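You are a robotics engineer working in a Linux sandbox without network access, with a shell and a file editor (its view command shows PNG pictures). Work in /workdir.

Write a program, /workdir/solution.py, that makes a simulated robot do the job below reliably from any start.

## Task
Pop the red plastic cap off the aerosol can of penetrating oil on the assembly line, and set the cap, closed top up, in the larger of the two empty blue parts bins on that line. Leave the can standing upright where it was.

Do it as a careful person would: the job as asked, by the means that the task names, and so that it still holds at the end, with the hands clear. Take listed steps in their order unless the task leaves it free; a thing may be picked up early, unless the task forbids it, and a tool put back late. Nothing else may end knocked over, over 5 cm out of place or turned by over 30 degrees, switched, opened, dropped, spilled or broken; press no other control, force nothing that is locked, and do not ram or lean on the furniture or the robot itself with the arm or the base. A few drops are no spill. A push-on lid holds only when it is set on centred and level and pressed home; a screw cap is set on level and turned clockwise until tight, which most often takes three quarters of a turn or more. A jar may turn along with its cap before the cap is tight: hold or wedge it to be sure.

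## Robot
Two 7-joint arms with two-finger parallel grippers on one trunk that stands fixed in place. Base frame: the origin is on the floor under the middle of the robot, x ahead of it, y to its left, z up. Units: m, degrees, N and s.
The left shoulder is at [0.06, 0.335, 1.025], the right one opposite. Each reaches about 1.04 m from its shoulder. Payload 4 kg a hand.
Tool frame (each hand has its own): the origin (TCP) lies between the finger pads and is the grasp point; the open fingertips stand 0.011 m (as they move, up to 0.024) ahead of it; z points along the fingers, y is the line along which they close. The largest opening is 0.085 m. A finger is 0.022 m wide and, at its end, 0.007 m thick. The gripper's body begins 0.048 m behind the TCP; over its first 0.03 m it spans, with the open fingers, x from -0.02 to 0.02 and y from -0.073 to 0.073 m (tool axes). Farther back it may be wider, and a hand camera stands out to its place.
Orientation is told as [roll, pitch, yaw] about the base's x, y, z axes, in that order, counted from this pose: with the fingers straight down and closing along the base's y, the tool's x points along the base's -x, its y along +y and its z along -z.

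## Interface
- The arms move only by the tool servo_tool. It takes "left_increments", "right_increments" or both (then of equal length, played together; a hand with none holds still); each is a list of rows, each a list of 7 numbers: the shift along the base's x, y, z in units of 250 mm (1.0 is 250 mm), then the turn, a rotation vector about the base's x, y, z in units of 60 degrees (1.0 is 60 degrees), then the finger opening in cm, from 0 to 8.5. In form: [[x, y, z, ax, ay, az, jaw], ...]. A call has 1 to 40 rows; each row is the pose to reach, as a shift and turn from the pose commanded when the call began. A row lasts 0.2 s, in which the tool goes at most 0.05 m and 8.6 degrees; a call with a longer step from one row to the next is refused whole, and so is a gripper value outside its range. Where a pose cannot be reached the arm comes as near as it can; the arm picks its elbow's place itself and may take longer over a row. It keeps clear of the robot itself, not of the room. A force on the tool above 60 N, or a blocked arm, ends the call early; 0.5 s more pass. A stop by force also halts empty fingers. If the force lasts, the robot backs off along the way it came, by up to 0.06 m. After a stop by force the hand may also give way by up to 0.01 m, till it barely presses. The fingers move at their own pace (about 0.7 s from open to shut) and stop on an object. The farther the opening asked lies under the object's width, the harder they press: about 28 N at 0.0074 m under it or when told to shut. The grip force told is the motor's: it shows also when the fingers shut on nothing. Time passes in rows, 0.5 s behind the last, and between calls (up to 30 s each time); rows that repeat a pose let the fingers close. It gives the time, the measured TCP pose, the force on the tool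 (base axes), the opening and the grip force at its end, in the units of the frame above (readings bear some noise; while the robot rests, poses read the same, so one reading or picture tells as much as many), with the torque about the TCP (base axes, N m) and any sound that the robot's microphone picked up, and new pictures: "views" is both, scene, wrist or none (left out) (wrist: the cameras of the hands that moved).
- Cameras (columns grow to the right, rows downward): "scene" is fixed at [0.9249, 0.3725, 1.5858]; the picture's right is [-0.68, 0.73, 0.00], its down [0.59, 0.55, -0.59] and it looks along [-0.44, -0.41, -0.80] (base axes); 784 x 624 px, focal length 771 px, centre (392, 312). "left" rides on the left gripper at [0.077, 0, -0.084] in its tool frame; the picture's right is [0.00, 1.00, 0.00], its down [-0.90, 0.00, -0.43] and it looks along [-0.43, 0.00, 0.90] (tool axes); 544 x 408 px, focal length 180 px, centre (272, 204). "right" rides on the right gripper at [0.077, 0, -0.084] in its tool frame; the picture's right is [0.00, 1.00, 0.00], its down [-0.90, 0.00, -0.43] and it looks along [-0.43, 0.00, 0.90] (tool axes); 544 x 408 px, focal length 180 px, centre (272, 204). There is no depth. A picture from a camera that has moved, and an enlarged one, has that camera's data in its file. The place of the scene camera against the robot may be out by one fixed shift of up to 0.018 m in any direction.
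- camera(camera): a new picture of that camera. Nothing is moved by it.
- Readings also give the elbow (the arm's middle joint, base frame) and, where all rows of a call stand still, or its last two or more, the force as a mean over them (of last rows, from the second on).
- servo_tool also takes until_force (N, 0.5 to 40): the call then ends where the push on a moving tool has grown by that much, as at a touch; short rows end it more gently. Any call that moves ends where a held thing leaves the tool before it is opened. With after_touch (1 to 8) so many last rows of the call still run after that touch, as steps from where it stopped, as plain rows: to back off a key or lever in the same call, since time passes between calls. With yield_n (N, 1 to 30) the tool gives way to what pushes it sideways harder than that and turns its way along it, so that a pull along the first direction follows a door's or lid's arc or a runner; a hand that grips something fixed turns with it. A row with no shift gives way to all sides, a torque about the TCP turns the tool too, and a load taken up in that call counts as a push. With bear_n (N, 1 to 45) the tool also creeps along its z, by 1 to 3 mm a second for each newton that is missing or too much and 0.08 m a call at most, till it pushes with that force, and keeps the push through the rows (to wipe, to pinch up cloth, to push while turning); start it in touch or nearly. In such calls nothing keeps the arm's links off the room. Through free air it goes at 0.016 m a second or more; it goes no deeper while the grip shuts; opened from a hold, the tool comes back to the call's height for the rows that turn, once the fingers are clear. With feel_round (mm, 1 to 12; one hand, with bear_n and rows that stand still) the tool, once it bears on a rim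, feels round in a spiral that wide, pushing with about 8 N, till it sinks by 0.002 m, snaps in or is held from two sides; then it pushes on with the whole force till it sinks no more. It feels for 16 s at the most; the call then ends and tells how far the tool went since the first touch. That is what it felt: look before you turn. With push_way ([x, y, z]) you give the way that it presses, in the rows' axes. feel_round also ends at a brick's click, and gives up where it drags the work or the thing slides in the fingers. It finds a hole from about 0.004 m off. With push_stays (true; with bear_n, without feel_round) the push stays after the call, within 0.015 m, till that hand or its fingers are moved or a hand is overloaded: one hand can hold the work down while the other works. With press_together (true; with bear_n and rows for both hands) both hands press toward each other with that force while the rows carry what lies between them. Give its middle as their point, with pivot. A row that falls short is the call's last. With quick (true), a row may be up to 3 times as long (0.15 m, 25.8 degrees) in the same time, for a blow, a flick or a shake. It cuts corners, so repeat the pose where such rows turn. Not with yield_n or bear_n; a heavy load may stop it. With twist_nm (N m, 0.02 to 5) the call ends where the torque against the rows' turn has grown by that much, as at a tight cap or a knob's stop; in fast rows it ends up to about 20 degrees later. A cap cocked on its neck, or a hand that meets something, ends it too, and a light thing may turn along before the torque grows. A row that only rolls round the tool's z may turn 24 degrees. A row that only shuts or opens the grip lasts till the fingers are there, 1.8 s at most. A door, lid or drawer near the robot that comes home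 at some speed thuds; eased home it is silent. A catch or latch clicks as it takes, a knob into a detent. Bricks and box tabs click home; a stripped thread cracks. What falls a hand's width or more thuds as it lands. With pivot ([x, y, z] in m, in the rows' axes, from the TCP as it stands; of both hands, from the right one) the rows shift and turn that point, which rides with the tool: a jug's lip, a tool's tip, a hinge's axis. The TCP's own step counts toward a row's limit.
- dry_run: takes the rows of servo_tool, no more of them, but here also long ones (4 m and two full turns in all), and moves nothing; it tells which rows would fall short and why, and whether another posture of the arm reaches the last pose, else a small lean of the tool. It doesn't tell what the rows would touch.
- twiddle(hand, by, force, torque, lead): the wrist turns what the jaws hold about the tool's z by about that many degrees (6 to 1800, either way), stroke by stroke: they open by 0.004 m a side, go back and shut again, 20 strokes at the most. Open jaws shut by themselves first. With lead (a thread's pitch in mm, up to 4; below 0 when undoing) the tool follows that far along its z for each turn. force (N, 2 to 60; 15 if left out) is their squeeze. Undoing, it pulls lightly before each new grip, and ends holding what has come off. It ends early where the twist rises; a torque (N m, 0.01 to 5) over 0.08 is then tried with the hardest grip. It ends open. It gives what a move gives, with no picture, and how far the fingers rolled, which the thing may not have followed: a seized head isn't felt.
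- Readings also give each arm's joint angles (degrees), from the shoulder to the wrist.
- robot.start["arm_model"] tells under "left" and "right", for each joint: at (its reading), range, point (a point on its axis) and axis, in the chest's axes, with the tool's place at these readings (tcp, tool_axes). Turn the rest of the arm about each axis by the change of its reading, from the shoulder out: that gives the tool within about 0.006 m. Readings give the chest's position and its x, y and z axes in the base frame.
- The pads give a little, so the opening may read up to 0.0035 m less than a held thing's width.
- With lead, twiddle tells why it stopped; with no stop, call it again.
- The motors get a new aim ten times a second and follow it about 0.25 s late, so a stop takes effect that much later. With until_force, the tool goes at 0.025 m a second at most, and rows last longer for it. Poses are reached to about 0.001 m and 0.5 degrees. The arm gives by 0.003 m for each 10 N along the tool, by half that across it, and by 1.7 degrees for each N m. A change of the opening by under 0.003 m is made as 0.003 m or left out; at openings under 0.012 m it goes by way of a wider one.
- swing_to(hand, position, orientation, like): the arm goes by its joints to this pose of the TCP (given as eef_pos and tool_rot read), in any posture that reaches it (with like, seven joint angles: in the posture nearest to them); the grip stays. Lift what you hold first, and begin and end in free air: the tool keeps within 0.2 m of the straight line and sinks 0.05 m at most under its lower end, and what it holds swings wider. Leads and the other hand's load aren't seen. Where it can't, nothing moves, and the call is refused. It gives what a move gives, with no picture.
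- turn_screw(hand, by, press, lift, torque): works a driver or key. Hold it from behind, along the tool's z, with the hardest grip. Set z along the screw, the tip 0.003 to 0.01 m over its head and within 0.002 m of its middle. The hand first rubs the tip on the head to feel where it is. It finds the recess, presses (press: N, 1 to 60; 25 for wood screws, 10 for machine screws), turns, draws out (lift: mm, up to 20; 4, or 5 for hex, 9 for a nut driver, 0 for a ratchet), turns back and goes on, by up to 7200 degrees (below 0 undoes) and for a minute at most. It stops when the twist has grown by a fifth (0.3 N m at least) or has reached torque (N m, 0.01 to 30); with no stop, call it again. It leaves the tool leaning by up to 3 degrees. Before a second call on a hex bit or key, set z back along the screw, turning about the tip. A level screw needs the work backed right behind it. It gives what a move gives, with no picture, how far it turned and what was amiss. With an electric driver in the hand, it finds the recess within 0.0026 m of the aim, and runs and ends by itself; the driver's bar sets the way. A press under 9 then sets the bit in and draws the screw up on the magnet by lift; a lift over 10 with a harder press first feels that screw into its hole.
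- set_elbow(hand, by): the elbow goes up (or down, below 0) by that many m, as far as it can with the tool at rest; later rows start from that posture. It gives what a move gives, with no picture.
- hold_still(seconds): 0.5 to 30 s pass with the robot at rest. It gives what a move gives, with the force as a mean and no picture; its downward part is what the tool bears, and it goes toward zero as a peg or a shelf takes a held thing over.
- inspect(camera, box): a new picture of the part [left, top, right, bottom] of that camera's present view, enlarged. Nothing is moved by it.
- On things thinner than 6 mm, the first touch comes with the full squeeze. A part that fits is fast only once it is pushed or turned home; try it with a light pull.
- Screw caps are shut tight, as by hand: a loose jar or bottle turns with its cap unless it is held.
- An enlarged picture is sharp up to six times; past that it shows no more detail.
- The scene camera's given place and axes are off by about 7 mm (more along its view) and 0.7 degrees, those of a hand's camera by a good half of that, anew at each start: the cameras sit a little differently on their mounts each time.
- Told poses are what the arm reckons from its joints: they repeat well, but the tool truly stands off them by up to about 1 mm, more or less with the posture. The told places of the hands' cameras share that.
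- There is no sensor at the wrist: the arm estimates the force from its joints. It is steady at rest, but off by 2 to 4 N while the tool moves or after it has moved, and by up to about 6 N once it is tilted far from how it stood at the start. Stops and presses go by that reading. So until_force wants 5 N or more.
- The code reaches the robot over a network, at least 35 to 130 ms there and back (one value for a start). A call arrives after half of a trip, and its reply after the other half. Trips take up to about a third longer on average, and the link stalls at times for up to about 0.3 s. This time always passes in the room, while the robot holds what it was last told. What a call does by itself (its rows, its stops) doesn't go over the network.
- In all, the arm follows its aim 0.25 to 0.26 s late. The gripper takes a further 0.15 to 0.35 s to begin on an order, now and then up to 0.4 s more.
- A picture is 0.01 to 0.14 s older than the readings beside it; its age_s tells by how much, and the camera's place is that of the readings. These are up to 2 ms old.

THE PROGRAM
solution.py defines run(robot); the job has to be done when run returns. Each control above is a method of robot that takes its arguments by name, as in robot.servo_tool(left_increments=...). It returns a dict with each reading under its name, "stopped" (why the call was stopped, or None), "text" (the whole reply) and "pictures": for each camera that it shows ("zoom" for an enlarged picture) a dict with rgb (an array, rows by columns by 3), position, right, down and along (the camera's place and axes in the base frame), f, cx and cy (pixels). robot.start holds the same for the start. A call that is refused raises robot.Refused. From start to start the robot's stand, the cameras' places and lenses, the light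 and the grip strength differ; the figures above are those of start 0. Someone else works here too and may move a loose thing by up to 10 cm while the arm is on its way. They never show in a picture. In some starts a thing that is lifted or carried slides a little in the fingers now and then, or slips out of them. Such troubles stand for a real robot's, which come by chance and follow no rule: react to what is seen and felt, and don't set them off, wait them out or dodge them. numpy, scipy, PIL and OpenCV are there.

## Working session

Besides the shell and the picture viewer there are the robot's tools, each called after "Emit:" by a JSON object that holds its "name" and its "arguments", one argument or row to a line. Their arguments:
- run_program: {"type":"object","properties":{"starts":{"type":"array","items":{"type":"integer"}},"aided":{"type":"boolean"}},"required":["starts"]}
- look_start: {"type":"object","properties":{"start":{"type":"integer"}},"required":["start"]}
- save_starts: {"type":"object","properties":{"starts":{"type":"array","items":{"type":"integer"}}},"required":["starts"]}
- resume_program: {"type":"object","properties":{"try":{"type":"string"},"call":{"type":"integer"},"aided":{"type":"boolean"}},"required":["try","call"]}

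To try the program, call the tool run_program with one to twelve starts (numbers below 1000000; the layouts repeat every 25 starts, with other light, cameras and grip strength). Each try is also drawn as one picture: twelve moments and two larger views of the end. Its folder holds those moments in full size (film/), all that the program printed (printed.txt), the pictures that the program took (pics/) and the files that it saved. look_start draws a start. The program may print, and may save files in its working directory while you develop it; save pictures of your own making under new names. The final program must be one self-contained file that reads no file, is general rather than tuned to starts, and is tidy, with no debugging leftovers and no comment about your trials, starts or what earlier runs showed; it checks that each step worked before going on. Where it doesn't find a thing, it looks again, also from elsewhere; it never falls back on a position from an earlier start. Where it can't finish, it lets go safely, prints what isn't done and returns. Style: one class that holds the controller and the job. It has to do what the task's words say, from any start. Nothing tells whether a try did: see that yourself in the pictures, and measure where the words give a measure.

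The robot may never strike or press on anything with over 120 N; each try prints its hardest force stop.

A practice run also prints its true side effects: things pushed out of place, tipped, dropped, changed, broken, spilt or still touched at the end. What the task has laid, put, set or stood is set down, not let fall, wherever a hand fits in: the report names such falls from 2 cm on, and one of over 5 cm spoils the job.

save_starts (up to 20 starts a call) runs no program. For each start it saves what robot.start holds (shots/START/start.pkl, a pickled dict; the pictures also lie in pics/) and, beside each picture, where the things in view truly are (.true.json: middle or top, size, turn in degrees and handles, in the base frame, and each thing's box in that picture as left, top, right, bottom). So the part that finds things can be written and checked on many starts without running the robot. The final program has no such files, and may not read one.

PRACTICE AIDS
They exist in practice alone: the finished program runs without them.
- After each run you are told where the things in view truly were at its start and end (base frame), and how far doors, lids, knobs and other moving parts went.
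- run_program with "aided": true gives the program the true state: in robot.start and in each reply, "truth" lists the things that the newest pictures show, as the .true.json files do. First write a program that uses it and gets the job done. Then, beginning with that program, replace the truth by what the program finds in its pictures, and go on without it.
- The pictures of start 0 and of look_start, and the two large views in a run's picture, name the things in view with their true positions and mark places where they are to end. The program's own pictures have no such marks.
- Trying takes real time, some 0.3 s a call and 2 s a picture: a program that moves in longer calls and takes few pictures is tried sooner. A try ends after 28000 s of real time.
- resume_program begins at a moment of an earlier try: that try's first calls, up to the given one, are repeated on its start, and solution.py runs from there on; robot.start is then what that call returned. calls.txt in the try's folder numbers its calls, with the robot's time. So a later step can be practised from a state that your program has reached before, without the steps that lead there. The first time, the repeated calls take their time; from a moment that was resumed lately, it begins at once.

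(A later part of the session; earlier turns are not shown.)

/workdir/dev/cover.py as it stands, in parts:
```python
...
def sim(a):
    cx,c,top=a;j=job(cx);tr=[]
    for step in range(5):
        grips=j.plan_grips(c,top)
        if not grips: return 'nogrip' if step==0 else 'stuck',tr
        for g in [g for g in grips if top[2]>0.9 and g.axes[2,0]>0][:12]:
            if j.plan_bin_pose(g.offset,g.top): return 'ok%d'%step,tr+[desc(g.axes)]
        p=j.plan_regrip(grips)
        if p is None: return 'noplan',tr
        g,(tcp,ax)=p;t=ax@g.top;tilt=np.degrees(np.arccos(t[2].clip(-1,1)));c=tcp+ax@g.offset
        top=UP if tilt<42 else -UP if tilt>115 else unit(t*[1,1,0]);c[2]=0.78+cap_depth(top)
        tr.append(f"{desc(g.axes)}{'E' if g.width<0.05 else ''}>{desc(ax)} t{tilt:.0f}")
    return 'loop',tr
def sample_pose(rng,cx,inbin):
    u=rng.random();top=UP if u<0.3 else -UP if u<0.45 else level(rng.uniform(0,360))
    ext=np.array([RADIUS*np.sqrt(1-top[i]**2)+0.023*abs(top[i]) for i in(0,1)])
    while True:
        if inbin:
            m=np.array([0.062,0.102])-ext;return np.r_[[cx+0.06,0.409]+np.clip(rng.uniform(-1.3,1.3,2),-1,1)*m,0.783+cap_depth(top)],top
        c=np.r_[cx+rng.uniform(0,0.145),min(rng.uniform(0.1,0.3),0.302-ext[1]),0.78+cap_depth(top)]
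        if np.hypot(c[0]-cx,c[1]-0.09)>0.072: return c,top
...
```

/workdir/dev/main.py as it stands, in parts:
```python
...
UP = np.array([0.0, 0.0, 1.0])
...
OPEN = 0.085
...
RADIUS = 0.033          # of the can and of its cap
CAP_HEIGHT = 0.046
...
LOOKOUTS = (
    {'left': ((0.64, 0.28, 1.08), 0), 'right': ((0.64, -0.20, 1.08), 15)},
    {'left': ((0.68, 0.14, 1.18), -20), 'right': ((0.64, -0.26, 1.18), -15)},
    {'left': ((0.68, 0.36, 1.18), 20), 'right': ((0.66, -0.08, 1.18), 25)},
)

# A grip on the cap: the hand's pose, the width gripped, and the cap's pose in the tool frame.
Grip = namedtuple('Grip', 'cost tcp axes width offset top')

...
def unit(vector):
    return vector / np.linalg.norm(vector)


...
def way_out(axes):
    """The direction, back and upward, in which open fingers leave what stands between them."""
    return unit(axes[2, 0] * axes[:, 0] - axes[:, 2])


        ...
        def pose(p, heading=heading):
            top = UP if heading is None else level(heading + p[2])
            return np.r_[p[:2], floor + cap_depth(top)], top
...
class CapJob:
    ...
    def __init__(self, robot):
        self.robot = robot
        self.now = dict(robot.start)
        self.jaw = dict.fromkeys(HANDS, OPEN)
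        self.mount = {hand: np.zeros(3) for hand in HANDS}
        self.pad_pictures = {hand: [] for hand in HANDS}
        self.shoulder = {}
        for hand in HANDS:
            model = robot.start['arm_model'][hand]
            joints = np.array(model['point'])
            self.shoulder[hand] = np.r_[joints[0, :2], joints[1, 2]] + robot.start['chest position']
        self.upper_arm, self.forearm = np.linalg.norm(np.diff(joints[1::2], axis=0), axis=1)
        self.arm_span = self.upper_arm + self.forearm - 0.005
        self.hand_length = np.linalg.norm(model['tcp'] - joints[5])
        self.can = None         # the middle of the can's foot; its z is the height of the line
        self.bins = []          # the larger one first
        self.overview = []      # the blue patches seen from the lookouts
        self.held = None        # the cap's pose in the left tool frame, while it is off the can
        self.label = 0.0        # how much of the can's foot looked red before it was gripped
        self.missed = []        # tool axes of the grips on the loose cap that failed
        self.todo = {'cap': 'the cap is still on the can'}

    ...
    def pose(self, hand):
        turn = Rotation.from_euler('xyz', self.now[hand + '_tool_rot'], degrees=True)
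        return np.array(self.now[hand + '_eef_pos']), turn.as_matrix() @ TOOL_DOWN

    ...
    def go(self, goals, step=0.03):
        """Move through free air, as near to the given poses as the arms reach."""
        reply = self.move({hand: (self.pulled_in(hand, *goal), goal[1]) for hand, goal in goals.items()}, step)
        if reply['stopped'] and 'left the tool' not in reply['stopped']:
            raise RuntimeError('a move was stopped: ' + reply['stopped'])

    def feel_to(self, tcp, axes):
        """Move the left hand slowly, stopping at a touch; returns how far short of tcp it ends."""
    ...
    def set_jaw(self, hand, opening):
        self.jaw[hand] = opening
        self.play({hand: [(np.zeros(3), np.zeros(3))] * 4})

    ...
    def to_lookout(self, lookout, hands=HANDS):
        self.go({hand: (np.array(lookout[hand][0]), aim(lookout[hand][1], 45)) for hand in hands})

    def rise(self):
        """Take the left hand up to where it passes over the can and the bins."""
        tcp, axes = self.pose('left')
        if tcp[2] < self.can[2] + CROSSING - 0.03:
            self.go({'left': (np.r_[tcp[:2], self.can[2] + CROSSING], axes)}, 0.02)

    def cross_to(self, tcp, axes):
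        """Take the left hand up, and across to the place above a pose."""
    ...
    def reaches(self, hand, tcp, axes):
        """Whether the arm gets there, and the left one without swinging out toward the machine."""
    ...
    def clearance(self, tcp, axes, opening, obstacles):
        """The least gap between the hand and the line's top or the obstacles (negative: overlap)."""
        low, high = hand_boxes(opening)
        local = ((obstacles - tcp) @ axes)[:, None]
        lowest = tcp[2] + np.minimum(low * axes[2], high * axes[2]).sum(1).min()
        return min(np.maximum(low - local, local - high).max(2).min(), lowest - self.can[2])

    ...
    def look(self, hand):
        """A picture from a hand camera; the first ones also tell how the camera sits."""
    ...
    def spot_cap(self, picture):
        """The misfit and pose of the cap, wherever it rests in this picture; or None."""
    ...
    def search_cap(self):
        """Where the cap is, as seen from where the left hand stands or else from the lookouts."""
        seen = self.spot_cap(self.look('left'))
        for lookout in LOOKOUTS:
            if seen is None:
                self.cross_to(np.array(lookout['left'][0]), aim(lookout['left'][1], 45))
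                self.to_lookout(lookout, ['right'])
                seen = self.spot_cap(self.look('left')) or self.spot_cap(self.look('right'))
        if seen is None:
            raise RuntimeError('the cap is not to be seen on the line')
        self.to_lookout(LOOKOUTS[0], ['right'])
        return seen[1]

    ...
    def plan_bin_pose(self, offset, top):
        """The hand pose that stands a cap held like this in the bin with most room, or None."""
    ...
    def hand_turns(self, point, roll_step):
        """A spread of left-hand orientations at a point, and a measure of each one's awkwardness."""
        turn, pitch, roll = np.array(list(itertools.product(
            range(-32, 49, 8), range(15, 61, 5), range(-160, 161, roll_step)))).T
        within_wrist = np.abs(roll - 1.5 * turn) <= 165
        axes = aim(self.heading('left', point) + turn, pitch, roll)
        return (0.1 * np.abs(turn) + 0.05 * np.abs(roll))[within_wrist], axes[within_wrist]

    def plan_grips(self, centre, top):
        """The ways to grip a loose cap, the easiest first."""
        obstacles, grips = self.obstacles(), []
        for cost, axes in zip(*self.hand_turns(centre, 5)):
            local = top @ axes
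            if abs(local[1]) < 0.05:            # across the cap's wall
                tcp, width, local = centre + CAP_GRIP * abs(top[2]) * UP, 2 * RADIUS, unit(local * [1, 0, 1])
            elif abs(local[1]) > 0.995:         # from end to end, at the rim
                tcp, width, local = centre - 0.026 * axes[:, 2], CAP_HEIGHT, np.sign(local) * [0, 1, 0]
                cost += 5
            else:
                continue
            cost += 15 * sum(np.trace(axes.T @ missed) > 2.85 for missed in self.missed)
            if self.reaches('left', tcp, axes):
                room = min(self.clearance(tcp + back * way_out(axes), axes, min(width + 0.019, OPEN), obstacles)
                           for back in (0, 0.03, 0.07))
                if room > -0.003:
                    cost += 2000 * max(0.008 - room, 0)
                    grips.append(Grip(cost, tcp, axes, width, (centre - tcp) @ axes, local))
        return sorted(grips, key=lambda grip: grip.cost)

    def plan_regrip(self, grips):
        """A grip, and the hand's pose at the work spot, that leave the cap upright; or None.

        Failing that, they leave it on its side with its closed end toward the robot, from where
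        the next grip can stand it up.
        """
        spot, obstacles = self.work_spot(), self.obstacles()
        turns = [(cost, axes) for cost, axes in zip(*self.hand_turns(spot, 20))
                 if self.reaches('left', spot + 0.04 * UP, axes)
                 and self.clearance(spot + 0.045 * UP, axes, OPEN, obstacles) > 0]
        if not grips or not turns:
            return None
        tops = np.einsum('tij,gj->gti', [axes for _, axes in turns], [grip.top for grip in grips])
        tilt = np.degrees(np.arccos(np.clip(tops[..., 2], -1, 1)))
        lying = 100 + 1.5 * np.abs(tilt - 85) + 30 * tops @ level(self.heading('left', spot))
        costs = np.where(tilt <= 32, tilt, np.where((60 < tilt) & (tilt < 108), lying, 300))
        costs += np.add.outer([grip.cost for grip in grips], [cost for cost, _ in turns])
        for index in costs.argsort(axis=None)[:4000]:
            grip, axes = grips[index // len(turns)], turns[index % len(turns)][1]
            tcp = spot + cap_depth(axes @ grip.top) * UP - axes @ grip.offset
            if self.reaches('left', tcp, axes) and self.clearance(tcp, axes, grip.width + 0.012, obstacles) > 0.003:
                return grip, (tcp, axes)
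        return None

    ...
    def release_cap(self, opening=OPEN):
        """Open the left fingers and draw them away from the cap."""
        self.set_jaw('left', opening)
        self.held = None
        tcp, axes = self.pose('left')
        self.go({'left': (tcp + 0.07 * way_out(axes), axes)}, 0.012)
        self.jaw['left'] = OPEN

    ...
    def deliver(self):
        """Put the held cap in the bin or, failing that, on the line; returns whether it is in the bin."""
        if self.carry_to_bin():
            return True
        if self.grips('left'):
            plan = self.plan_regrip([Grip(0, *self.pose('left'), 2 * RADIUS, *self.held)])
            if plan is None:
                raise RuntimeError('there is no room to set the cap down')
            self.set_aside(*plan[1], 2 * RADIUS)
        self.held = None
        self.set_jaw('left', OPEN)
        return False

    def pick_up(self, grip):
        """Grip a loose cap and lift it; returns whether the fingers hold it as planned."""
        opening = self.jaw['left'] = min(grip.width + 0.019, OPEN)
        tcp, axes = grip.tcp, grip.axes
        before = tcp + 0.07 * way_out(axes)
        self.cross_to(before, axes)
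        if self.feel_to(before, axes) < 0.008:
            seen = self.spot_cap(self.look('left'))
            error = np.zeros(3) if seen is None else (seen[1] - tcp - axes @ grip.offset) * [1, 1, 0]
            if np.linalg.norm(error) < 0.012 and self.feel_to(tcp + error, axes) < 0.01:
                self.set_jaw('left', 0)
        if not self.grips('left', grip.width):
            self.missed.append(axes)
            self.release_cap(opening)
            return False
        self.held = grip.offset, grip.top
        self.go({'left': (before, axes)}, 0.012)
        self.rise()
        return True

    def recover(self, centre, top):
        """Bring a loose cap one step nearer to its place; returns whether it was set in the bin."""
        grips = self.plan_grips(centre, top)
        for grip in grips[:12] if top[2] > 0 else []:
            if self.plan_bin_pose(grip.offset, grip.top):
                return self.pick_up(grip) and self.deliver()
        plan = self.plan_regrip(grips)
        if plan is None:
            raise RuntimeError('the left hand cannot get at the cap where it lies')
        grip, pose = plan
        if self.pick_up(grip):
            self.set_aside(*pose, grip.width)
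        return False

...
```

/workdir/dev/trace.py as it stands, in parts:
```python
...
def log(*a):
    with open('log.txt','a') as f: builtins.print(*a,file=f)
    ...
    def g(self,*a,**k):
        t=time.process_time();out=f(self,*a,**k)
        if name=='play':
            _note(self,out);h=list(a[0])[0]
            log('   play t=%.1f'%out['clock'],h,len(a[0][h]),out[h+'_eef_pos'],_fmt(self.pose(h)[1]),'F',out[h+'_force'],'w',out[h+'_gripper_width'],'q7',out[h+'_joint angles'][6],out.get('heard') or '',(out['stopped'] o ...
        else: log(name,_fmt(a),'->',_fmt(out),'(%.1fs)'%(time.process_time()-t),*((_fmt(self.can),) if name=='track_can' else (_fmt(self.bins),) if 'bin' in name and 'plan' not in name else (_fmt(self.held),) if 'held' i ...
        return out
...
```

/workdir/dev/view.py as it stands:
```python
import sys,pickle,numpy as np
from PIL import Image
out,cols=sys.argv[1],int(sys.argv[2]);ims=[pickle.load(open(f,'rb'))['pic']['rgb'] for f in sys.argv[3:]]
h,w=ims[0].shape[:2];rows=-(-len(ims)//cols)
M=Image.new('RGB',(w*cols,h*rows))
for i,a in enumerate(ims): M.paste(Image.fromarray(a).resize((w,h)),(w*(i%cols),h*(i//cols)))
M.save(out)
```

Emit:
{"name": "run_program", "arguments": {
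  "starts": [200,201,202,203,204,205,206,207,208,209,210,211]
}}

```text
start 200: the program ran to its end; ended at 73 s after 46 calls; force stops 0; side effects: none; picture: runs/022_start200/film.png
truly, at the start (base frame, m): penetrating oil can middle [0.84, 0.09, 0.861], turned 0.0 degrees
truly, at the end (base frame, m): penetrating oil can middle [0.842, 0.09, 0.861], turned -1.0 degrees; parts bin middle [0.9, 0.409, 0.817], turned 0.0 degrees; lid middle [0.902, 0.409, 0.806], turned 22.0 degrees; pump body middle [1.118, 0.321, 0.907], turned -93.0 degrees; pump body middle [1.114, 0.571, 0.907], turned -93.0 degrees; parts bin middle [0.965, -0.145, 0.81], turned 0.0 degrees
truly, parts that move: assembly line stop button slides from 0 (shut) to 10 (open) mm: 0 at the start, 0 to 0 on the way, 0 at the end
Done: the cap stands closed top up in the larger bin, and the can where it was.

start 201: the program ran to its end; ended at 71 s after 46 calls; force stops 0; side effects: none; picture: runs/022_start201/film.png
truly, at the start (base frame, m): penetrating oil can middle [0.94, 0.09, 0.861], turned 0.0 degrees
truly, at the end (base frame, m): penetrating oil can middle [0.943, 0.089, 0.861], turned -1.0 degrees; parts bin middle [1.0, 0.409, 0.817], turned 0.0 degrees; lid middle [1.0, 0.408, 0.806], turned 19.0 degrees; pump body middle [1.218, 0.321, 0.907], turned -93.0 degrees; pump body middle [1.214, 0.571, 0.907], turned -93.0 degrees; assembly line stop button middle [0.665, -0.49, 0.765], slid to 0.0 (shut 0.0, open 0.01)
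truly, parts that move: assembly line stop button slides from 0 (shut) to 10 (open) mm: 0 at the start, 0 to 0 on the way, 0 at the end
Done: the cap stands closed top up in the larger bin, and the can where it was.

start 202: the program ran to its end; ended at 78 s after 45 calls; force stops 0; side effects: none; picture: runs/022_start202/film.png
truly, at the start (base frame, m): penetrating oil can middle [0.89, 0.09, 0.861], turned 0.0 degrees
truly, at the end (base frame, m): penetrating oil can middle [0.892, 0.091, 0.861], turned 0.0 degrees; parts bin middle [0.95, 0.409, 0.817], turned 0.0 degrees; lid middle [0.945, 0.409, 0.806], turned 18.0 degrees; pump body middle [1.168, 0.321, 0.907], turned -93.0 degrees; pump body middle [1.164, 0.571, 0.907], turned -93.0 degrees; assembly line stop button middle [0.615, -0.49, 0.765], slid to 0.0 (shut 0.0, open 0.01)
truly, parts that move: assembly line stop button slides from 0 (shut) to 10 (open) mm: 0 at the start, 0 to 0 on the way, 0 at the end
Done: the cap stands closed top up in the larger bin, and the can where it was.

start 203: the program ran to its end; ended at 226 s after 130 calls; force stops 0; side effects: none; picture: runs/022_start203/film.png
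truly, at the start (base frame, m): penetrating oil can middle [0.84, 0.09, 0.861], turned 0.0 degrees; marking machine head middle [0.415, 0.699, 0.972], slid to 0.0 (shut -0.007, open 0.022)
truly, at the end (base frame, m): penetrating oil can middle [0.845, 0.088, 0.861], turned -2.0 degrees; lid middle [1.034, 0.195, 0.803], turned 152.0 degrees; pump body middle [1.118, 0.321, 0.907], turned -93.0 degrees; pump body middle [1.104, 0.071, 0.907], turned -93.0 degrees; parts bin middle [0.9, 0.409, 0.817], turned 0.0 degrees; parts bin middle [0.965, -0.145, 0.81], turned 0.0 degrees; assembly line stop button middle [0.565, -0.49, 0.765], slid to 0.0 (shut 0.0, open 0.01); pump body middle [1.114, 0.571, 0.907], turned -93.0 degrees
truly, parts that move: marking machine head slides from -7 (shut) to 22 (open) mm: 0 at the start, 0 to 0 on the way, 0 at the end; assembly line stop button slides from 0 (shut) to 10 (open) mm: 0 at the start, 0 to 0 on the way, 0 at the end
Not done: the cap is off the can but not set in the bin; the cap did not come to stand in the bin.

start 204: the program ran to its end; ended at 70 s after 45 calls; force stops 0; side effects: none; picture: runs/022_start204/film.png
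truly, at the start (base frame, m): penetrating oil can middle [0.94, 0.09, 0.861], turned 0.0 degrees
truly, at the end (base frame, m): penetrating oil can middle [0.942, 0.09, 0.861], turned 0.0 degrees; parts bin middle [1.0, 0.409, 0.817], turned 0.0 degrees; lid middle [0.997, 0.408, 0.806], turned 18.0 degrees; pump body middle [1.218, 0.321, 0.907], turned -93.0 degrees; pump body middle [1.214, 0.571, 0.907], turned -93.0 degrees; assembly line stop button middle [0.665, -0.49, 0.765], slid to 0.0 (shut 0.0, open 0.01)
truly, parts that move: assembly line stop button slides from 0 (shut) to 10 (open) mm: 0 at the start, 0 to 0 on the way, 0 at the end
Done: the cap stands closed top up in the larger bin, and the can where it was.

start 205: the program ran to its end; ended at 77 s after 47 calls; force stops 0; side effects: none; picture: runs/022_start205/film.png
truly, at the start (base frame, m): penetrating oil can middle [0.89, 0.09, 0.861], turned 0.0 degrees; marking machine head middle [0.465, 0.699, 0.972], slid to 0.0 (shut -0.007, open 0.022)
truly, at the end (base frame, m): penetrating oil can middle [0.892, 0.09, 0.861], turned 0.0 degrees; parts bin middle [0.95, 0.409, 0.817], turned 0.0 degrees; lid middle [0.949, 0.409, 0.806], turned 21.0 degrees; pump body middle [1.168, 0.321, 0.907], turned -93.0 degrees; pump body middle [1.164, 0.571, 0.907], turned -93.0 degrees
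truly, parts that move: marking machine head slides from -7 (shut) to 22 (open) mm: 0 at the start, 0 to 0 on the way, 0 at the end; assembly line stop button slides from 0 (shut) to 10 (open) mm: 0 at the start, 0 to 0 on the way, 0 at the end
Done: the cap stands closed top up in the larger bin, and the can where it was.

start 206: the program ran to its end; ended at 73 s after 46 calls; force stops 0; side effects: none; picture: runs/022_start206/film.png
truly, at the start (base frame, m): penetrating oil can middle [0.84, 0.09, 0.861], turned 0.0 degrees
truly, at the end (base frame, m): penetrating oil can middle [0.843, 0.09, 0.861], turned -1.0 degrees; parts bin middle [0.9, 0.409, 0.817], turned 0.0 degrees; lid middle [0.897, 0.408, 0.806], turned 21.0 degrees; pump body middle [1.118, 0.321, 0.907], turned -93.0 degrees; pump body middle [1.114, 0.571, 0.907], turned -93.0 degrees; parts bin middle [0.965, -0.145, 0.81], turned 0.0 degrees; assembly line stop button middle [0.565, -0.49, 0.765], slid to 0.0 (shut 0.0, open 0.01)
truly, parts that move: assembly line stop button slides from 0 (shut) to 10 (open) mm: 0 at the start, 0 to 0 on the way, 0 at the end
Done: the cap stands closed top up in the larger bin, and the can where it was.

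start 207: the program ran to its end; ended at 75 s after 47 calls; force stops 0; side effects: none; picture: runs/022_start207/film.png
truly, at the start (base frame, m): penetrating oil can middle [0.94, 0.09, 0.861], turned 0.0 degrees
truly, at the end (base frame, m): penetrating oil can middle [0.941, 0.089, 0.861], turned 0.0 degrees; parts bin middle [1.0, 0.409, 0.817], turned 0.0 degrees; lid middle [0.993, 0.406, 0.806], turned 6.0 degrees; pump body middle [1.218, 0.321, 0.907], turned -93.0 degrees; pump body middle [1.214, 0.571, 0.907], turned -93.0 degrees; assembly line stop button middle [0.665, -0.49, 0.765], slid to 0.0 (shut 0.0, open 0.01)
truly, parts that move: assembly line stop button slides from 0 (shut) to 10 (open) mm: 0 at the start, 0 to 0 on the way, 0 at the end
Done: the cap stands closed top up in the larger bin, and the can where it was.

start 208: the program ran to its end; ended at 76 s after 46 calls; force stops 0; side effects: none; picture: runs/022_start208/film.png
truly, at the start (base frame, m): penetrating oil can middle [0.89, 0.09, 0.861], turned 0.0 degrees
truly, at the end (base frame, m): penetrating oil can middle [0.892, 0.09, 0.861], turned -1.0 degrees; parts bin middle [0.95, 0.409, 0.817], turned 0.0 degrees; lid middle [0.947, 0.408, 0.806], turned 17.0 degrees; pump body middle [1.168, 0.321, 0.907], turned -93.0 degrees; pump body middle [1.164, 0.571, 0.907], turned -93.0 degrees; assembly line stop button middle [0.615, -0.49, 0.765], slid to 0.0 (shut 0.0, open 0.01)
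truly, parts that move: assembly line stop button slides from 0 (shut) to 10 (open) mm: 0 at the start, 0 to 0 on the way, 0 at the end
Done: the cap stands closed top up in the larger bin, and the can where it was.

start 209: the program ran to its end; ended at 73 s after 46 calls; force stops 0; side effects: none; picture: runs/022_start209/film.png
truly, at the start (base frame, m): penetrating oil can middle [0.84, 0.09, 0.861], turned 0.0 degrees; marking machine head middle [0.415, 0.699, 0.972], slid to 0.0 (shut -0.007, open 0.022); lid middle [0.84, 0.09, 0.933], turned 0.0 degrees
truly, at the end (base frame, m): penetrating oil can middle [0.843, 0.09, 0.861], turned -2.0 degrees; parts bin middle [0.9, 0.409, 0.817], turned 0.0 degrees; lid middle [0.897, 0.409, 0.806], turned 18.0 degrees; pump body middle [1.118, 0.321, 0.907], turned -93.0 degrees; pump body middle [1.114, 0.571, 0.907], turned -93.0 degrees; parts bin middle [0.965, -0.145, 0.81], turned 0.0 degrees; assembly line stop button middle [0.565, -0.49, 0.765], slid to 0.0 (shut 0.0, open 0.01)
truly, parts that move: marking machine head slides from -7 (shut) to 22 (open) mm: 0 at the start, 0 to 0 on the way, 0 at the end; assembly line stop button slides from 0 (shut) to 10 (open) mm: 0 at the start, 0 to 0 on the way, 0 at the end
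Done: the cap stands closed top up in the larger bin, and the can where it was.

start 210: the program ran to its end; ended at 72 s after 47 calls; force stops 0; side effects: none; picture: runs/022_start210/film.png
truly, at the start (base frame, m): penetrating oil can middle [0.94, 0.09, 0.861], turned 0.0 degrees
truly, at the end (base frame, m): penetrating oil can middle [0.941, 0.091, 0.861], turned 0.0 degrees; parts bin middle [1.0, 0.409, 0.817], turned 0.0 degrees; lid middle [0.996, 0.408, 0.806], turned 18.0 degrees; pump body middle [1.218, 0.321, 0.907], turned -93.0 degrees; pump body middle [1.214, 0.571, 0.907], turned -93.0 degrees; assembly line stop button middle [0.665, -0.49, 0.765], slid to 0.0 (shut 0.0, open 0.01)
truly, parts that move: assembly line stop button slides from 0 (shut) to 10 (open) mm: 0 at the start, 0 to 0 on the way, 0 at the end
Done: the cap stands closed top up in the larger bin, and the can where it was.

start 211: the program ran to its end; ended at 77 s after 48 calls; force stops 0; side effects: none; picture: runs/022_start211/film.png
truly, at the start (base frame, m): penetrating oil can middle [0.89, 0.09, 0.861], turned 0.0 degrees
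truly, at the end (base frame, m): penetrating oil can middle [0.892, 0.091, 0.861], turned -1.0 degrees; parts bin middle [0.95, 0.409, 0.817], turned 0.0 degrees; lid middle [0.949, 0.409, 0.806], turned 20.0 degrees; pump body middle [1.168, 0.321, 0.907], turned -93.0 degrees; pump body middle [1.164, 0.571, 0.907], turned -93.0 degrees; assembly line stop button middle [0.615, -0.49, 0.765], slid to 0.0 (shut 0.0, open 0.01)
truly, parts that move: assembly line stop button slides from 0 (shut) to 10 (open) mm: 0 at the start, 0 to 0 on the way, 0 at the end
Done: the cap stands closed top up in the larger bin, and the can where it was.
```

```bash
cd /workdir && sed -n '/work_cap_loose/,$p' runs/022_start203/log.txt | grep -v -E "^   pic|track_bin|track_held" | cut -c1-215 | head -75
```

```text
work_cap_loose [] -> True (0.0s)
   play t=41.4 left 4 [0.8437, 0.0888, 1.0028] R(p56 h-16 x0.56 y-0.01) F [-1.5, 1.3, -0.7] w 0.0648 q7 -0.3   []
plan_bin_pose [[-0.0092, 0.0005, 0.0132], [0.5592, -0.0058, -0.829]] -> [[0.8975, 0.4083, 0.8227], 'R(p56 h5 x0.56 y-0.00)'] (0.3s)
   play t=44.6 left 7 [0.869, 0.2414, 1.0022] R(p56 h5 x0.55 y-0.00) F [-2.1, 1.8, 0.6] w 0.0 q7 -14.5 thud stopped in row 7 (left hand): the held thing left the tool; the comman []
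   play t=46.7 left 4 [0.8693, 0.2411, 1.0032] R(p56 h5 x0.56 y-0.00) F [-2.2, 1.9, 0.6] w 0.0853 q7 -14.5   []
deliver [] -> False (0.6s)
   play t=48.0 right 5 [0.8437, 0.0884, 0.8274] R(p14 h40 x0.97 y0.00) F [4.8, 2.1, 1.1] w 0.0652 q7 15.8  stopped in row 4 (right hand): the force on the tool changed by as muc []
   play t=49.8 right 4 [0.8437, 0.0884, 0.8275] R(p14 h40 x0.97 y0.00) F [4.2, 1.7, 0.0] w 0.0853 q7 15.8   []
   play t=51.9 right 8 [0.7397, 0.0005, 0.8625] R(p14 h40 x0.97 y0.00) F [4.3, 0.9, -0.8] w 0.0853 q7 20.3   []
label_share [] -> 0.2209 (0.2s)
   play t=55.7 right 11 [0.6408, -0.1987, 1.0789] R(p45 h15 x0.70 y-0.00) F [2.4, -0.3, -1.0] w 0.0853 q7 5.9   []
spot_cap ['{..}'] -> [0.0069, [1.0376, 0.1916, 0.8034], [0.0, 0.0, 1.0]] (0.3s)
   play t=57.6 right 1 [0.6396, -0.2003, 1.0797] R(p45 h15 x0.71 y-0.00) F [2.0, 0.3, 0.5] w 0.0853 q7 8.1   []
   play t=58.8 left 3 [0.9385, 0.2057, 1.0302] R(p50 h-8 x0.64 y-0.00) F [-2.4, 2.3, 0.7] w 0.0853 q7 0.1   []
spot_cap ['{..}'] -> [0.0075, [1.0367, 0.1933, 0.8034], [0.0, 0.0, 1.0]] (0.3s)
spot_cap ['{..}'] -> [0.006, [1.0367, 0.1936, 0.8034], [0.0, 0.0, 1.0]] (0.3s)
enlarged_cap ['{..}', [1.0367, 0.1933, 0.8034]] -> [0.006, [1.0367, 0.1936, 0.8034], [-0.0, -0.0, -1.0]] (0.3s)
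find_cap [] -> [[1.0367, 0.1936, 0.8034], [-0.0, -0.0, -1.0]] (1.2s)
plan_grips [[1.0367, 0.1936, 0.8034], [-0.0, -0.0, -1.0]] -> list12 (0.1s)
plan_regrip ['list12'] -> [[2.6737, [1.0367, 0.1936, 0.8184], 'R(p15 h0 x0.97 y-0.00)', 0.066, [-0.0145, 0.0, 0.0039], [-0.9659, 0.0, 0.2588]], [[0.8163, 0.2162, 0.8143], 'R(p60 h-42 x-0.38 y0.32)']] (1.9s)
   play t=63.7 left 6 [1.0011, 0.1933, 1.0303] R(p15 h-0 x0.97 y0.00) F [-1.9, 1.5, 0.8] w 0.0853 q7 -22.9   []
   play t=70.5 left 31 [1.0006, 0.1937, 0.8783] R(p15 h0 x0.97 y-0.00) F [-1.8, 0.0, 2.1] w 0.0853 q7 -23.9   []
feel_to [[1.0007, 0.1936, 0.8784], 'R(p15 h0 x0.97 y-0.00)'] -> 0.0002 (0.0s)
spot_cap ['{..}'] -> [0.0022, [1.0361, 0.1948, 0.8034], [0.0, 0.0, 1.0]] (0.3s)
   play t=72.8 left 14 [1.0137, 0.1933, 0.857] R(p15 h0 x0.97 y0.00) F [-2.1, 1.6, 0.2] w 0.0853 q7 -23.5  stopped in row 7 (left hand): the force on the tool changed by as much []
   play t=73.8 left 9 [1.0142, 0.1937, 0.8551] R(p15 h0 x0.97 y0.00) F [-2.9, 1.0, 0.4] w 0.0853 q7 -23.4  stopped in row 2 (left hand): the force on the tool changed by as much []
feel_to [[1.0361, 0.1948, 0.8184], 'R(p15 h0 x0.97 y-0.00)'] -> 0.0427 (0.0s)
   play t=75.2 left 4 [1.0142, 0.1935, 0.8554] R(p15 h0 x0.97 y-0.00) F [-2.5, 1.0, 0.7] w 0.0853 q7 -23.4   []
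   play t=77.1 left 6 [0.978, 0.1936, 0.9154] R(p15 h0 x0.97 y-0.00) F [-0.9, 1.3, 0.3] w 0.0853 q7 -23.1   []
pick_up [[2.6737, [1.0367, 0.1936, 0.8184], 'R(p15 h0 x0.97 y-0.00)', 0.066, [-0.0145, 0.0, 0.0039], [-0.9659, 0.0, 0.2588]]] -> False (0.3s)
recover [[1.0367, 0.1936, 0.8034], [-0.0, -0.0, -1.0]] -> False (2.3s)
spot_cap ['{..}'] -> [0.0028, [1.0361, 0.194, 0.8034], [0.0, 0.0, 1.0]] (0.3s)
   play t=78.4 right 1 [0.6402, -0.2008, 1.0798] R(p45 h15 x0.71 y0.00) F [1.9, 0.3, -0.1] w 0.0853 q7 6.5   []
   play t=80.2 left 6 [0.9781, 0.1941, 1.0303] R(p15 h0 x0.97 y-0.00) F [-2.2, -0.2, 0.8] w 0.0853 q7 -21.0   []
   play t=82.2 left 6 [0.9386, 0.2071, 1.0301] R(p50 h-9 x0.64 y0.01) F [-1.1, 0.9, 0.9] w 0.0853 q7 0.2   []
spot_cap ['{..}'] -> [0.0056, [1.0347, 0.1925, 0.8034], [0.0, 0.0, 1.0]] (0.3s)
spot_cap ['{..}'] -> [0.0058, [1.0363, 0.1933, 0.8034], [0.0, 0.0, 1.0]] (0.3s)
enlarged_cap ['{..}', [1.0347, 0.1925, 0.8034]] -> [0.0058, [1.0363, 0.1933, 0.8034], [-0.0, -0.0, -1.0]] (0.3s)
find_cap [] -> [[1.0363, 0.1933, 0.8034], [-0.0, -0.0, -1.0]] (1.1s)
plan_grips [[1.0363, 0.1933, 0.8034], [-0.0, -0.0, -1.0]] -> list9 (0.1s)
plan_regrip ['list9'] -> [[17.6737, [1.0363, 0.1933, 0.8184], 'R(p15 h0 x0.97 y-0.00)', 0.066, [-0.0145, 0.0, 0.0039], [-0.9659, 0.0, 0.2588]], [[0.8158, 0.2158, 0.8143], 'R(p60 h-42 x-0.38 y0.32)']] (1.8s)
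   play t=87.0 left 6 [1.0007, 0.1938, 1.0314] R(p15 h-0 x0.97 y0.00) F [-2.2, 1.8, 1.0] w 0.0853 q7 -25.5   []
   play t=93.7 left 31 [1.0009, 0.1933, 0.8779] R(p15 h-0 x0.97 y-0.00) F [-1.6, 1.7, 2.2] w 0.0853 q7 -32.4   []
feel_to [[1.0003, 0.1933, 0.8784], 'R(p15 h0 x0.97 y-0.00)'] -> 0.0008 (0.0s)
spot_cap ['{..}'] -> [0.0032, [1.0359, 0.1949, 0.8034], [0.0, 0.0, 1.0]] (0.3s)
   play t=96.3 left 14 [1.0146, 0.1924, 0.852] R(p15 h-0 x0.97 y0.00) F [-3.8, 1.3, 0.1] w 0.0853 q7 -32.1  stopped in row 8 (left hand): the force on the tool changed by as much []
   play t=97.3 left 8 [1.0152, 0.1936, 0.8523] R(p15 h-0 x0.97 y0.00) F [-3.8, 1.5, 1.0] w 0.0855 q7 -31.9  stopped in row 2 (left hand): the force on the tool changed by as much []
feel_to [[1.0359, 0.1949, 0.8184], 'R(p15 h0 x0.97 y-0.00)'] -> 0.0397 (0.0s)
   play t=98.7 left 4 [1.0147, 0.1936, 0.8522] R(p15 h-0 x0.97 y0.00) F [-3.3, 1.7, 0.3] w 0.0855 q7 -31.9   []
   play t=100.6 left 6 [0.9792, 0.1939, 0.912] R(p15 h-0 x0.97 y0.00) F [-1.7, 1.6, 0.5] w 0.0853 q7 -31.1   []
pick_up [[17.6737, [1.0363, 0.1933, 0.8184], 'R(p15 h0 x0.97 y-0.00)', 0.066, [-0.0145, 0.0, 0.0039], [-0.9659, 0.0, 0.2588]]] -> False (0.3s)
recover [[1.0363, 0.1933, 0.8034], [-0.0, -0.0, -1.0]] -> False (2.2s)
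spot_cap ['{..}'] -> [0.0059, [1.0361, 0.1951, 0.8034], [0.0, 0.0, 1.0]] (0.3s)
   play t=101.7 right 1 [0.6398, -0.2003, 1.08] R(p45 h15 x0.71 y0.00) F [2.5, 1.2, 0.0] w 0.0853 q7 6.5   []
   play t=103.4 left 6 [0.979, 0.194, 1.0299] R(p15 h-0 x0.97 y0.00) F [-1.4, 0.8, 1.3] w 0.0853 q7 -28.7   []
   play t=105.3 left 6 [0.9393, 0.209, 1.0311] R(p50 h-8 x0.65 y-0.00) F [-0.7, 0.2, 1.3] w 0.0853 q7 -1.2   []
spot_cap ['{..}'] -> [0.0103, [1.0358, 0.1917, 0.8034], [0.0, 0.0, 1.0]] (0.3s)
spot_cap ['{..}'] -> [0.0064, [1.0366, 0.1933, 0.8034], [0.0, 0.0, 1.0]] (0.3s)
enlarged_cap ['{..}', [1.0358, 0.1917, 0.8034]] -> [0.0064, [1.0366, 0.1933, 0.8034], [-0.0, -0.0, -1.0]] (0.3s)
find_cap [] -> [[1.0366, 0.1933, 0.8034], [-0.0, -0.0, -1.0]] (1.1s)
plan_grips [[1.0366, 0.1933, 0.8034], [-0.0, -0.0, -1.0]] -> list9 (0.1s)
plan_regrip ['list9'] -> [[32.6737, [1.0366, 0.1933, 0.8184], 'R(p15 h0 x0.97 y-0.00)', 0.066, [-0.0145, 0.0, 0.0039], [-0.9659, 0.0, 0.2588]], [[0.8113, 0.1879, 0.8143], 'R(p60 h22 x-0.38 y-0.32)']] (1.7s)
   play t=110.0 left 6 [1.0003, 0.1931, 1.0296] R(p15 h0 x0.97 y-0.00) F [-1.8, 1.4, 2.1] w 0.0853 q7 -38.9   []
   play t=116.8 left 31 [1.0012, 0.1932, 0.8788] R(p15 h0 x0.97 y0.00) F [-1.0, 0.9, 2.3] w 0.0853 q7 -40.4   []
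feel_to [[1.0006, 0.1933, 0.8784], 'R(p15 h0 x0.97 y-0.00)'] -> 0.0007 (0.0s)
spot_cap ['{..}'] -> [0.0026, [1.0364, 0.1943, 0.8034], [0.0, 0.0, 1.0]] (0.3s)
   play t=119.1 left 14 [1.0143, 0.1932, 0.8557] R(p15 h-0 x0.97 y0.00) F [-2.2, 1.4, 1.8] w 0.0853 q7 -40.1  stopped in row 7 (left hand): the force on the tool changed by as much []
   play t=120.2 left 9 [1.0145, 0.1934, 0.855] R(p15 h-0 x0.97 y0.00) F [-3.6, 2.1, 0.6] w 0.0853 q7 -39.9  stopped in row 2 (left hand): the force on the tool changed by as much []
feel_to [[1.0364, 0.1943, 0.8184], 'R(p15 h0 x0.97 y-0.00)'] -> 0.0426 (0.0s)
   play t=121.5 left 4 [1.0146, 0.193, 0.8551] R(p15 h-0 x0.97 y0.00) F [-3.5, 0.7, 0.7] w 0.0853 q7 -39.9   []
   play t=123.4 left 6 [0.9784, 0.1935, 0.9145] R(p15 h-0 x0.97 y0.00) F [-1.7, 0.3, 0.7] w 0.0853 q7 -38.7   []
pick_up [[32.6737, [1.0366, 0.1933, 0.8184], 'R(p15 h0 x0.97 y-0.00)', 0.066, [-0.0145, 0.0, 0.0039], [-0.9659, 0.0, 0.2588]]] -> False (0.3s)
recover [[1.0366, 0.1933, 0.8034], [-0.0, -0.0, -1.0]] -> False (2.1s)
spot_cap ['{..}'] -> [0.0032, [1.0363, 0.1947, 0.8034], [0.0, 0.0, 1.0]] (0.3s)
   play t=124.5 right 1 [0.6398, -0.2002, 1.0803] R(p45 h15 x0.71 y0.00) F [2.3, 1.5, 0.7] w 0.0853 q7 6.5   []
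```

View /workdir/runs/022_start203/film.png

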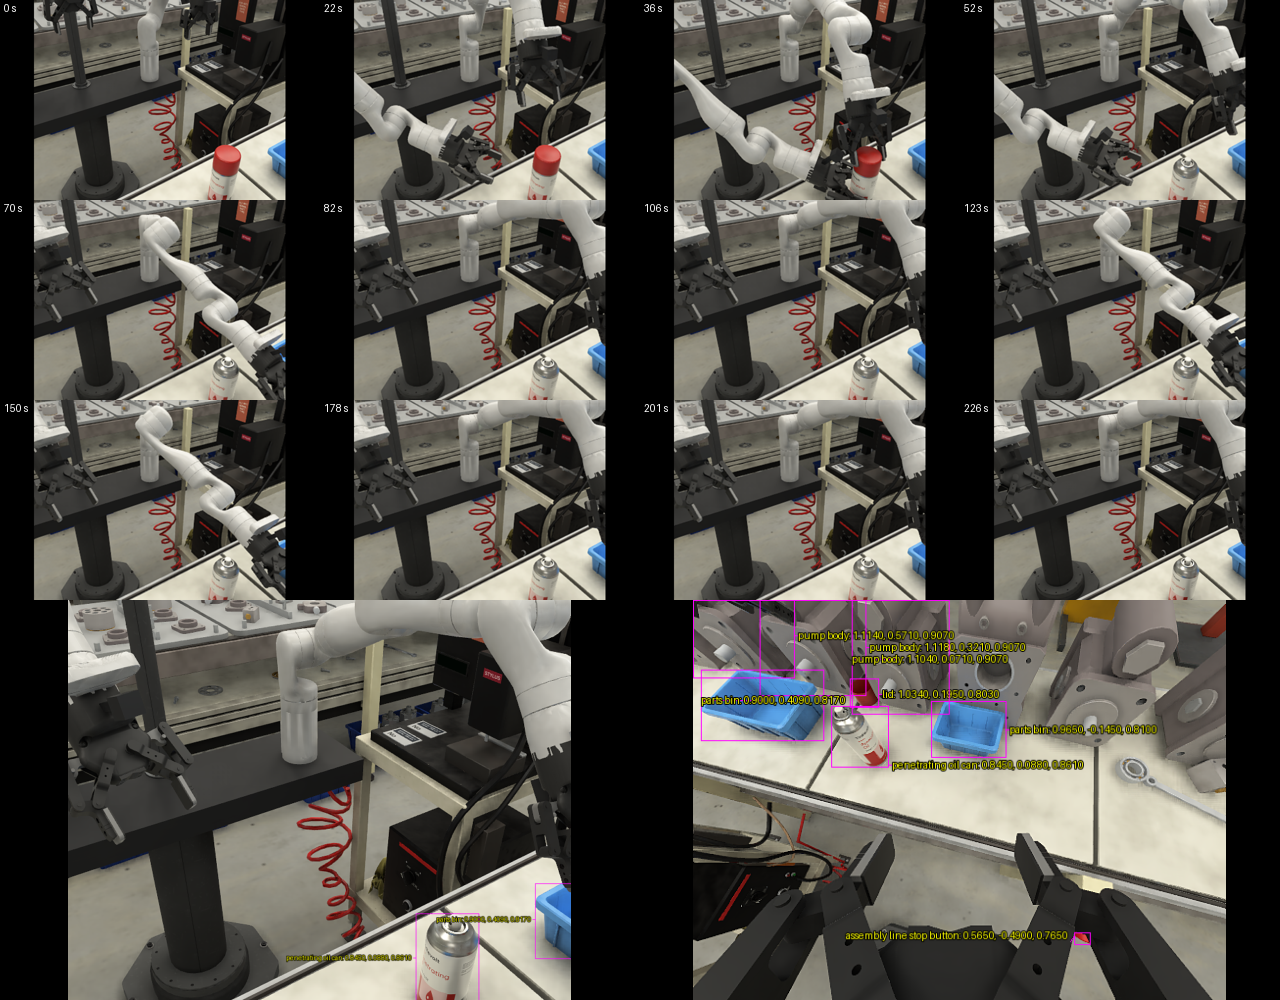

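```bash
cd /workdir && grep -n "pic " runs/022_start203/log.txt | sed -n 13,22p; python dev/view.py /tmp/a.png 2 runs/022_start203/015_left.pkl runs/022_start203/016_left.pkl runs/022_start203/017_zoom.pkl runs/022_start203/018_left.pkl; ls runs/022_start203 | sed -n 12,20p
```

```text
35:   pic 13 left
45:   pic 14 right
48:   pic 15 left
52:   pic 16 left
55:   pic 17 zoom
64:   pic 18 left
73:   pic 19 left
78:   pic 20 left
81:   pic 21 zoom
90:   pic 22 left
012_left.pkl
013_left.pkl
014_right.pkl
015_left.pkl
016_left.pkl
017_zoom.pkl
018_left.pkl
019_left.pkl
020_left.pkl
```

View /tmp/a.png

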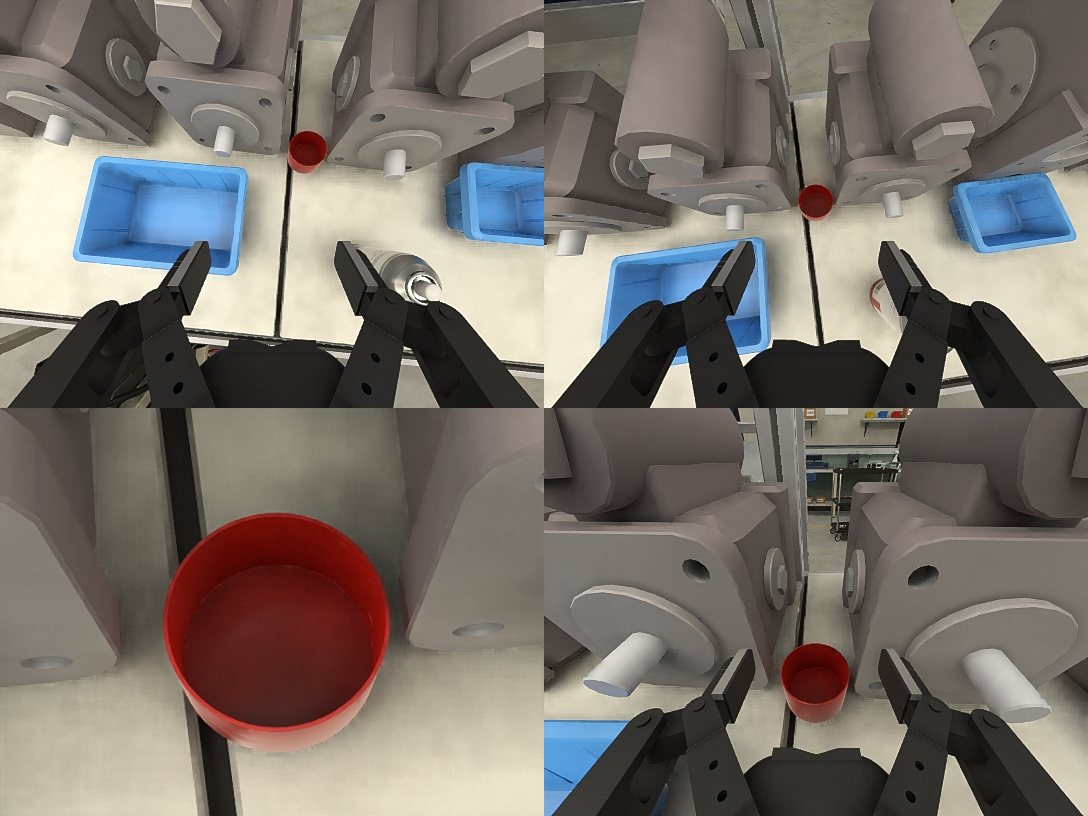

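```bash
cd /workdir && python - <<'E'
s=open('dev/main.py').read()
def rep(a,b,new):
    global s
    i=s.index(a);j=s.index(b,i);s=s[:i]+new+s[j:]
def sub(a,b):
    global s
    assert s.count(a)==1,(a,s.count(a));s=s.replace(a,b)
rep("    def plan_grips(","    def plan_regrip",'''    def plan_grips(self, centre, top):
        """The ways to grip a loose cap, the easiest first."""
        obstacles, grips = self.obstacles(), []
        obstacles = obstacles[np.linalg.norm(obstacles - centre, axis=1) < 0.3]
        for awkward, axes in zip(*self.hand_turns(centre, 5)):
            local = top @ axes
            if abs(local[1]) < 0.05:
                # Across the cap's wall: with the middle of the pads, or more and more with their tips.
                local, ways = unit(local * [1, 0, 1]), ((0, 0.066), (0.012, 0.066), (0.022, 0.065), (0.032, 0.06))
            elif abs(local[1]) > 0.995:
                # From end to end, at the rim.
                local, ways = np.sign(local) * [0, 1, 0], ((0.026, CAP_HEIGHT), (0.04, CAP_HEIGHT))
            else:
                continue
            inward = unit(axes[:, 2] - (axes[:, 2] @ top) * top)
            for (short, width), play in itertools.product(ways, (0.019, 0.011)):
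                tcp = centre + 0.012 * abs(top[2]) * UP - short * inward
                if not self.reaches('left', tcp, axes):
                    continue
                room = min(self.clearance(tcp + back * way_out(axes), axes, width + play, obstacles)
                           for back in (0, 0.03, 0.07))
                if room > -0.003:
                    cost = awkward + 15000 * short ** 2 + 500 * (0.019 - play) + 2000 * max(0.008 - room, 0)
                    cost += 15 * sum(np.trace(axes.T @ missed) > 2.85 for missed in self.missed)
                    cost += 200 * (tcp[0] + 0.011 * axes[0, 2] > self.barrier)
                    grips.append(Grip(cost, tcp, axes, width, width + play, (centre - tcp) @ axes, local))
        return sorted(grips, key=lambda grip: grip.cost)[:300]

''')
sub("""# A grip on the cap: the hand's pose, the width gripped, and the cap's pose in the tool frame.
Grip = namedtuple('Grip', 'cost tcp axes width offset top')""","""# A grip on the cap: the hand's pose, the width gripped, the opening before, the cap's pose in the tool frame.
Grip = namedtuple('Grip', 'cost tcp axes width opening offset top')""")
sub("Grip(0, *self.pose('left'), 2 * RADIUS, *self.held)","Grip(0, *self.pose('left'), 2 * RADIUS, OPEN, *self.held)")
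sub("""        self.todo = {""","""        self.barrier = np.inf   # the x at which the left fingertips have met something
        self.todo = {""")
rep("    def pick_up(","    def recover",'''    def pick_up(self, grip):
        """Grip a loose cap and lift it; returns whether the fingers hold it as planned."""
        tcp, axes = grip.tcp, grip.axes
        before = tcp + 0.06 * way_out(axes)
        self.jaw['left'] = grip.opening
        self.cross_to(before, axes)
        blocked, error = self.feel_to(before, axes) > 0.008, np.zeros(3)
        if not blocked:
            seen = self.spot_cap(self.look('left'))
            if seen is not None:
                error = (seen[1] - tcp - axes @ grip.offset) * [1, 1, 0]
            if np.linalg.norm(error) > 0.012:
                self.release_cap(grip.opening)
                return False
            blocked = self.feel_to(tcp + error, axes) > 0.006
        if blocked:
            self.barrier = self.pose('left')[0][0] + 0.011 * axes[0, 2] - 0.001
        else:
            self.set_jaw('left', 0)
        if not self.grips('left', grip.width):
            self.missed.append(axes)
            self.release_cap(grip.opening)
            return False
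        self.held, self.missed, self.barrier = (grip.offset, grip.top), [], np.inf
        self.go({'left': (before, axes)}, 0.012)
        self.rise()
        return True

''')
sub("""        for grip in grips[:12] if top[2] > 0 else []:
            if self.plan_bin_pose(grip.offset, grip.top):""","""        for grip in grips[:12] if top[2] > 0 else []:
            if grip.cost < grips[0].cost + 10 and self.plan_bin_pose(grip.offset, grip.top):""")
sub("            if seen is None:\n                self.cross_to(np.array(lookout","            if seen is None:\n                self.cross_to(np.array(lookout")
sub("""        self.to_lookout(LOOKOUTS[0], ['right'])
        return seen[1]""","""        return seen[1]""")
open('dev/main.py','w').write(s)
t=open('dev/cover.py').read()
t=t.replace("if j.plan_bin_pose(g.offset,g.top)","if g.cost<grips[0].cost+10 and j.plan_bin_pose(g.offset,g.top)").replace("rng.uniform(0,0.145)","rng.uniform(0.03,0.15)").replace("rng.uniform(0.1,0.3)","rng.uniform(0.12,0.29)").replace("{'E' if g.width<0.05 else ''}","{'E' if g.width<0.05 else ''} w{g.width} c{g.cost:.0f}")
open('dev/cover.py','w').write(t)
E
time python dev/cover.py 20 f
```

```text
spot [0.81535897 0.20451282 0.78      ]
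0.84 table {'ok1': 9, 'ok2': 4, 'nogrip': 1, 'ok0': 6}
    [0.081 0.125] [0. 0. 1.] nogrip []
0.84 bin {'ok2': 11, 'ok1': 5, 'ok0': 3, 'nogrip': 1}
    [0.055 0.478] [-0. -0. -1.] nogrip []
spot [0.86535897 0.20451282 0.78      ]
0.89 table {'ok2': 7, 'ok1': 9, 'nogrip': 2, 'ok0': 2}
    [0.06  0.144] [ 0.6 -0.8  0. ] nogrip []
    [0.077 0.262] [0.9 0.5 0. ] nogrip []
0.89 bin {'ok2': 8, 'ok1': 5, 'ok0': 4, 'nogrip': 3}
    [0.05  0.471] [-0.7  0.7  0. ] nogrip []
    [0.053 0.34 ] [0. 0. 1.] nogrip []
    [0.052 0.34 ] [0. 0. 1.] nogrip []
spot [0.91535897 0.20451282 0.78      ]
0.94 table {'nogrip': 4, 'ok1': 8, 'ok2': 6, 'ok0': 2}
    [0.1   0.127] [ 0.8 -0.6  0. ] nogrip []
    [0.091 0.124] [0. 0. 1.] nogrip []
    [0.136 0.254] [0. 0. 1.] nogrip []
    [0.149 0.269] [-0. -0. -1.] nogrip []
0.94 bin {'nogrip': 12, 'ok0': 2, 'ok2': 3, 'ok1': 3}
    [0.057 0.392] [0.8 0.6 0. ] nogrip []
    [0.031 0.354] [-0. -0. -1.] nogrip []
    [0.08  0.464] [0.5 0.9 0. ] nogrip []
    [0.057 0.467] [-0. -0. -1.] nogrip []
    [0.054 0.39 ] [0. 0. 1.] nogrip []
    [0.089 0.34 ] [0. 0. 1.] nogrip []
    [0.047 0.478] [0. 0. 1.] nogrip []
    [0.085 0.35 ] [0. 0. 1.] nogrip []
    [0.091 0.457] [ 1.  -0.1  0. ] nogrip []
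    [0.052 0.414] [-0.7 -0.7  0. ] nogrip []
    [0.081 0.35 ] [0. 0. 1.] nogrip []
    [0.065 0.451] [-0.3 -0.9  0. ] nogrip []
real	6m31.700s
user	12m23.193s
sys	0m0.632s
```

```bash
cd /workdir && cat > dev/drop2.py <<'E'

class Job(CapJob):
    dropped=False
    def carry_to_bin(self):
        if self.dropped: return super().carry_to_bin()
        self.dropped=True
        rng=np.random.default_rng(int(np.asarray(self.robot.start['pictures']['scene']['rgb']).sum())+SEED)
        tcp,axes=self.pose('left');goal,ax=self.plan_bin_pose(*self.held)
        u=rng.uniform(0.4,0.62) if rng.random()<0.7 else rng.uniform(0.62,1)
        p=tcp+(goal-tcp)*[u,u,0];p[2]-=max(u-0.5,0)*0.15
        self.go({'left':(p,ax)},0.025)
        if self.grips('left'):
            log('DROP',u);self.set_jaw('left',OPEN)
        return False
SEED=0
E
cat > dev/summ.sh <<'E'
# short log of the recovery
for d in "$@"; do echo "== $d $(cat $d/printed.txt | tail -1 | cut -c1-150)"; sed -n '/work_cap_loose/,$p' $d/log.txt | grep -E "^(find_cap|plan_regrip|pick_up|lower|END|DROP)|stopped in|thud" | grep -v "right hand" | sed -E "s/, \('pen.*//; s/stopped in row [0-9]+ \(left hand\): //; s/the force on the tool changed by as much as was/TOUCH/; s/ F \[[^]]*\]//; s/q7 [-0-9.]+//" | cut -c1-${W:-230}; done
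E
cat dev/main.py dev/trace.py dev/drop2.py > solution.py
```

```text
(no output)
```

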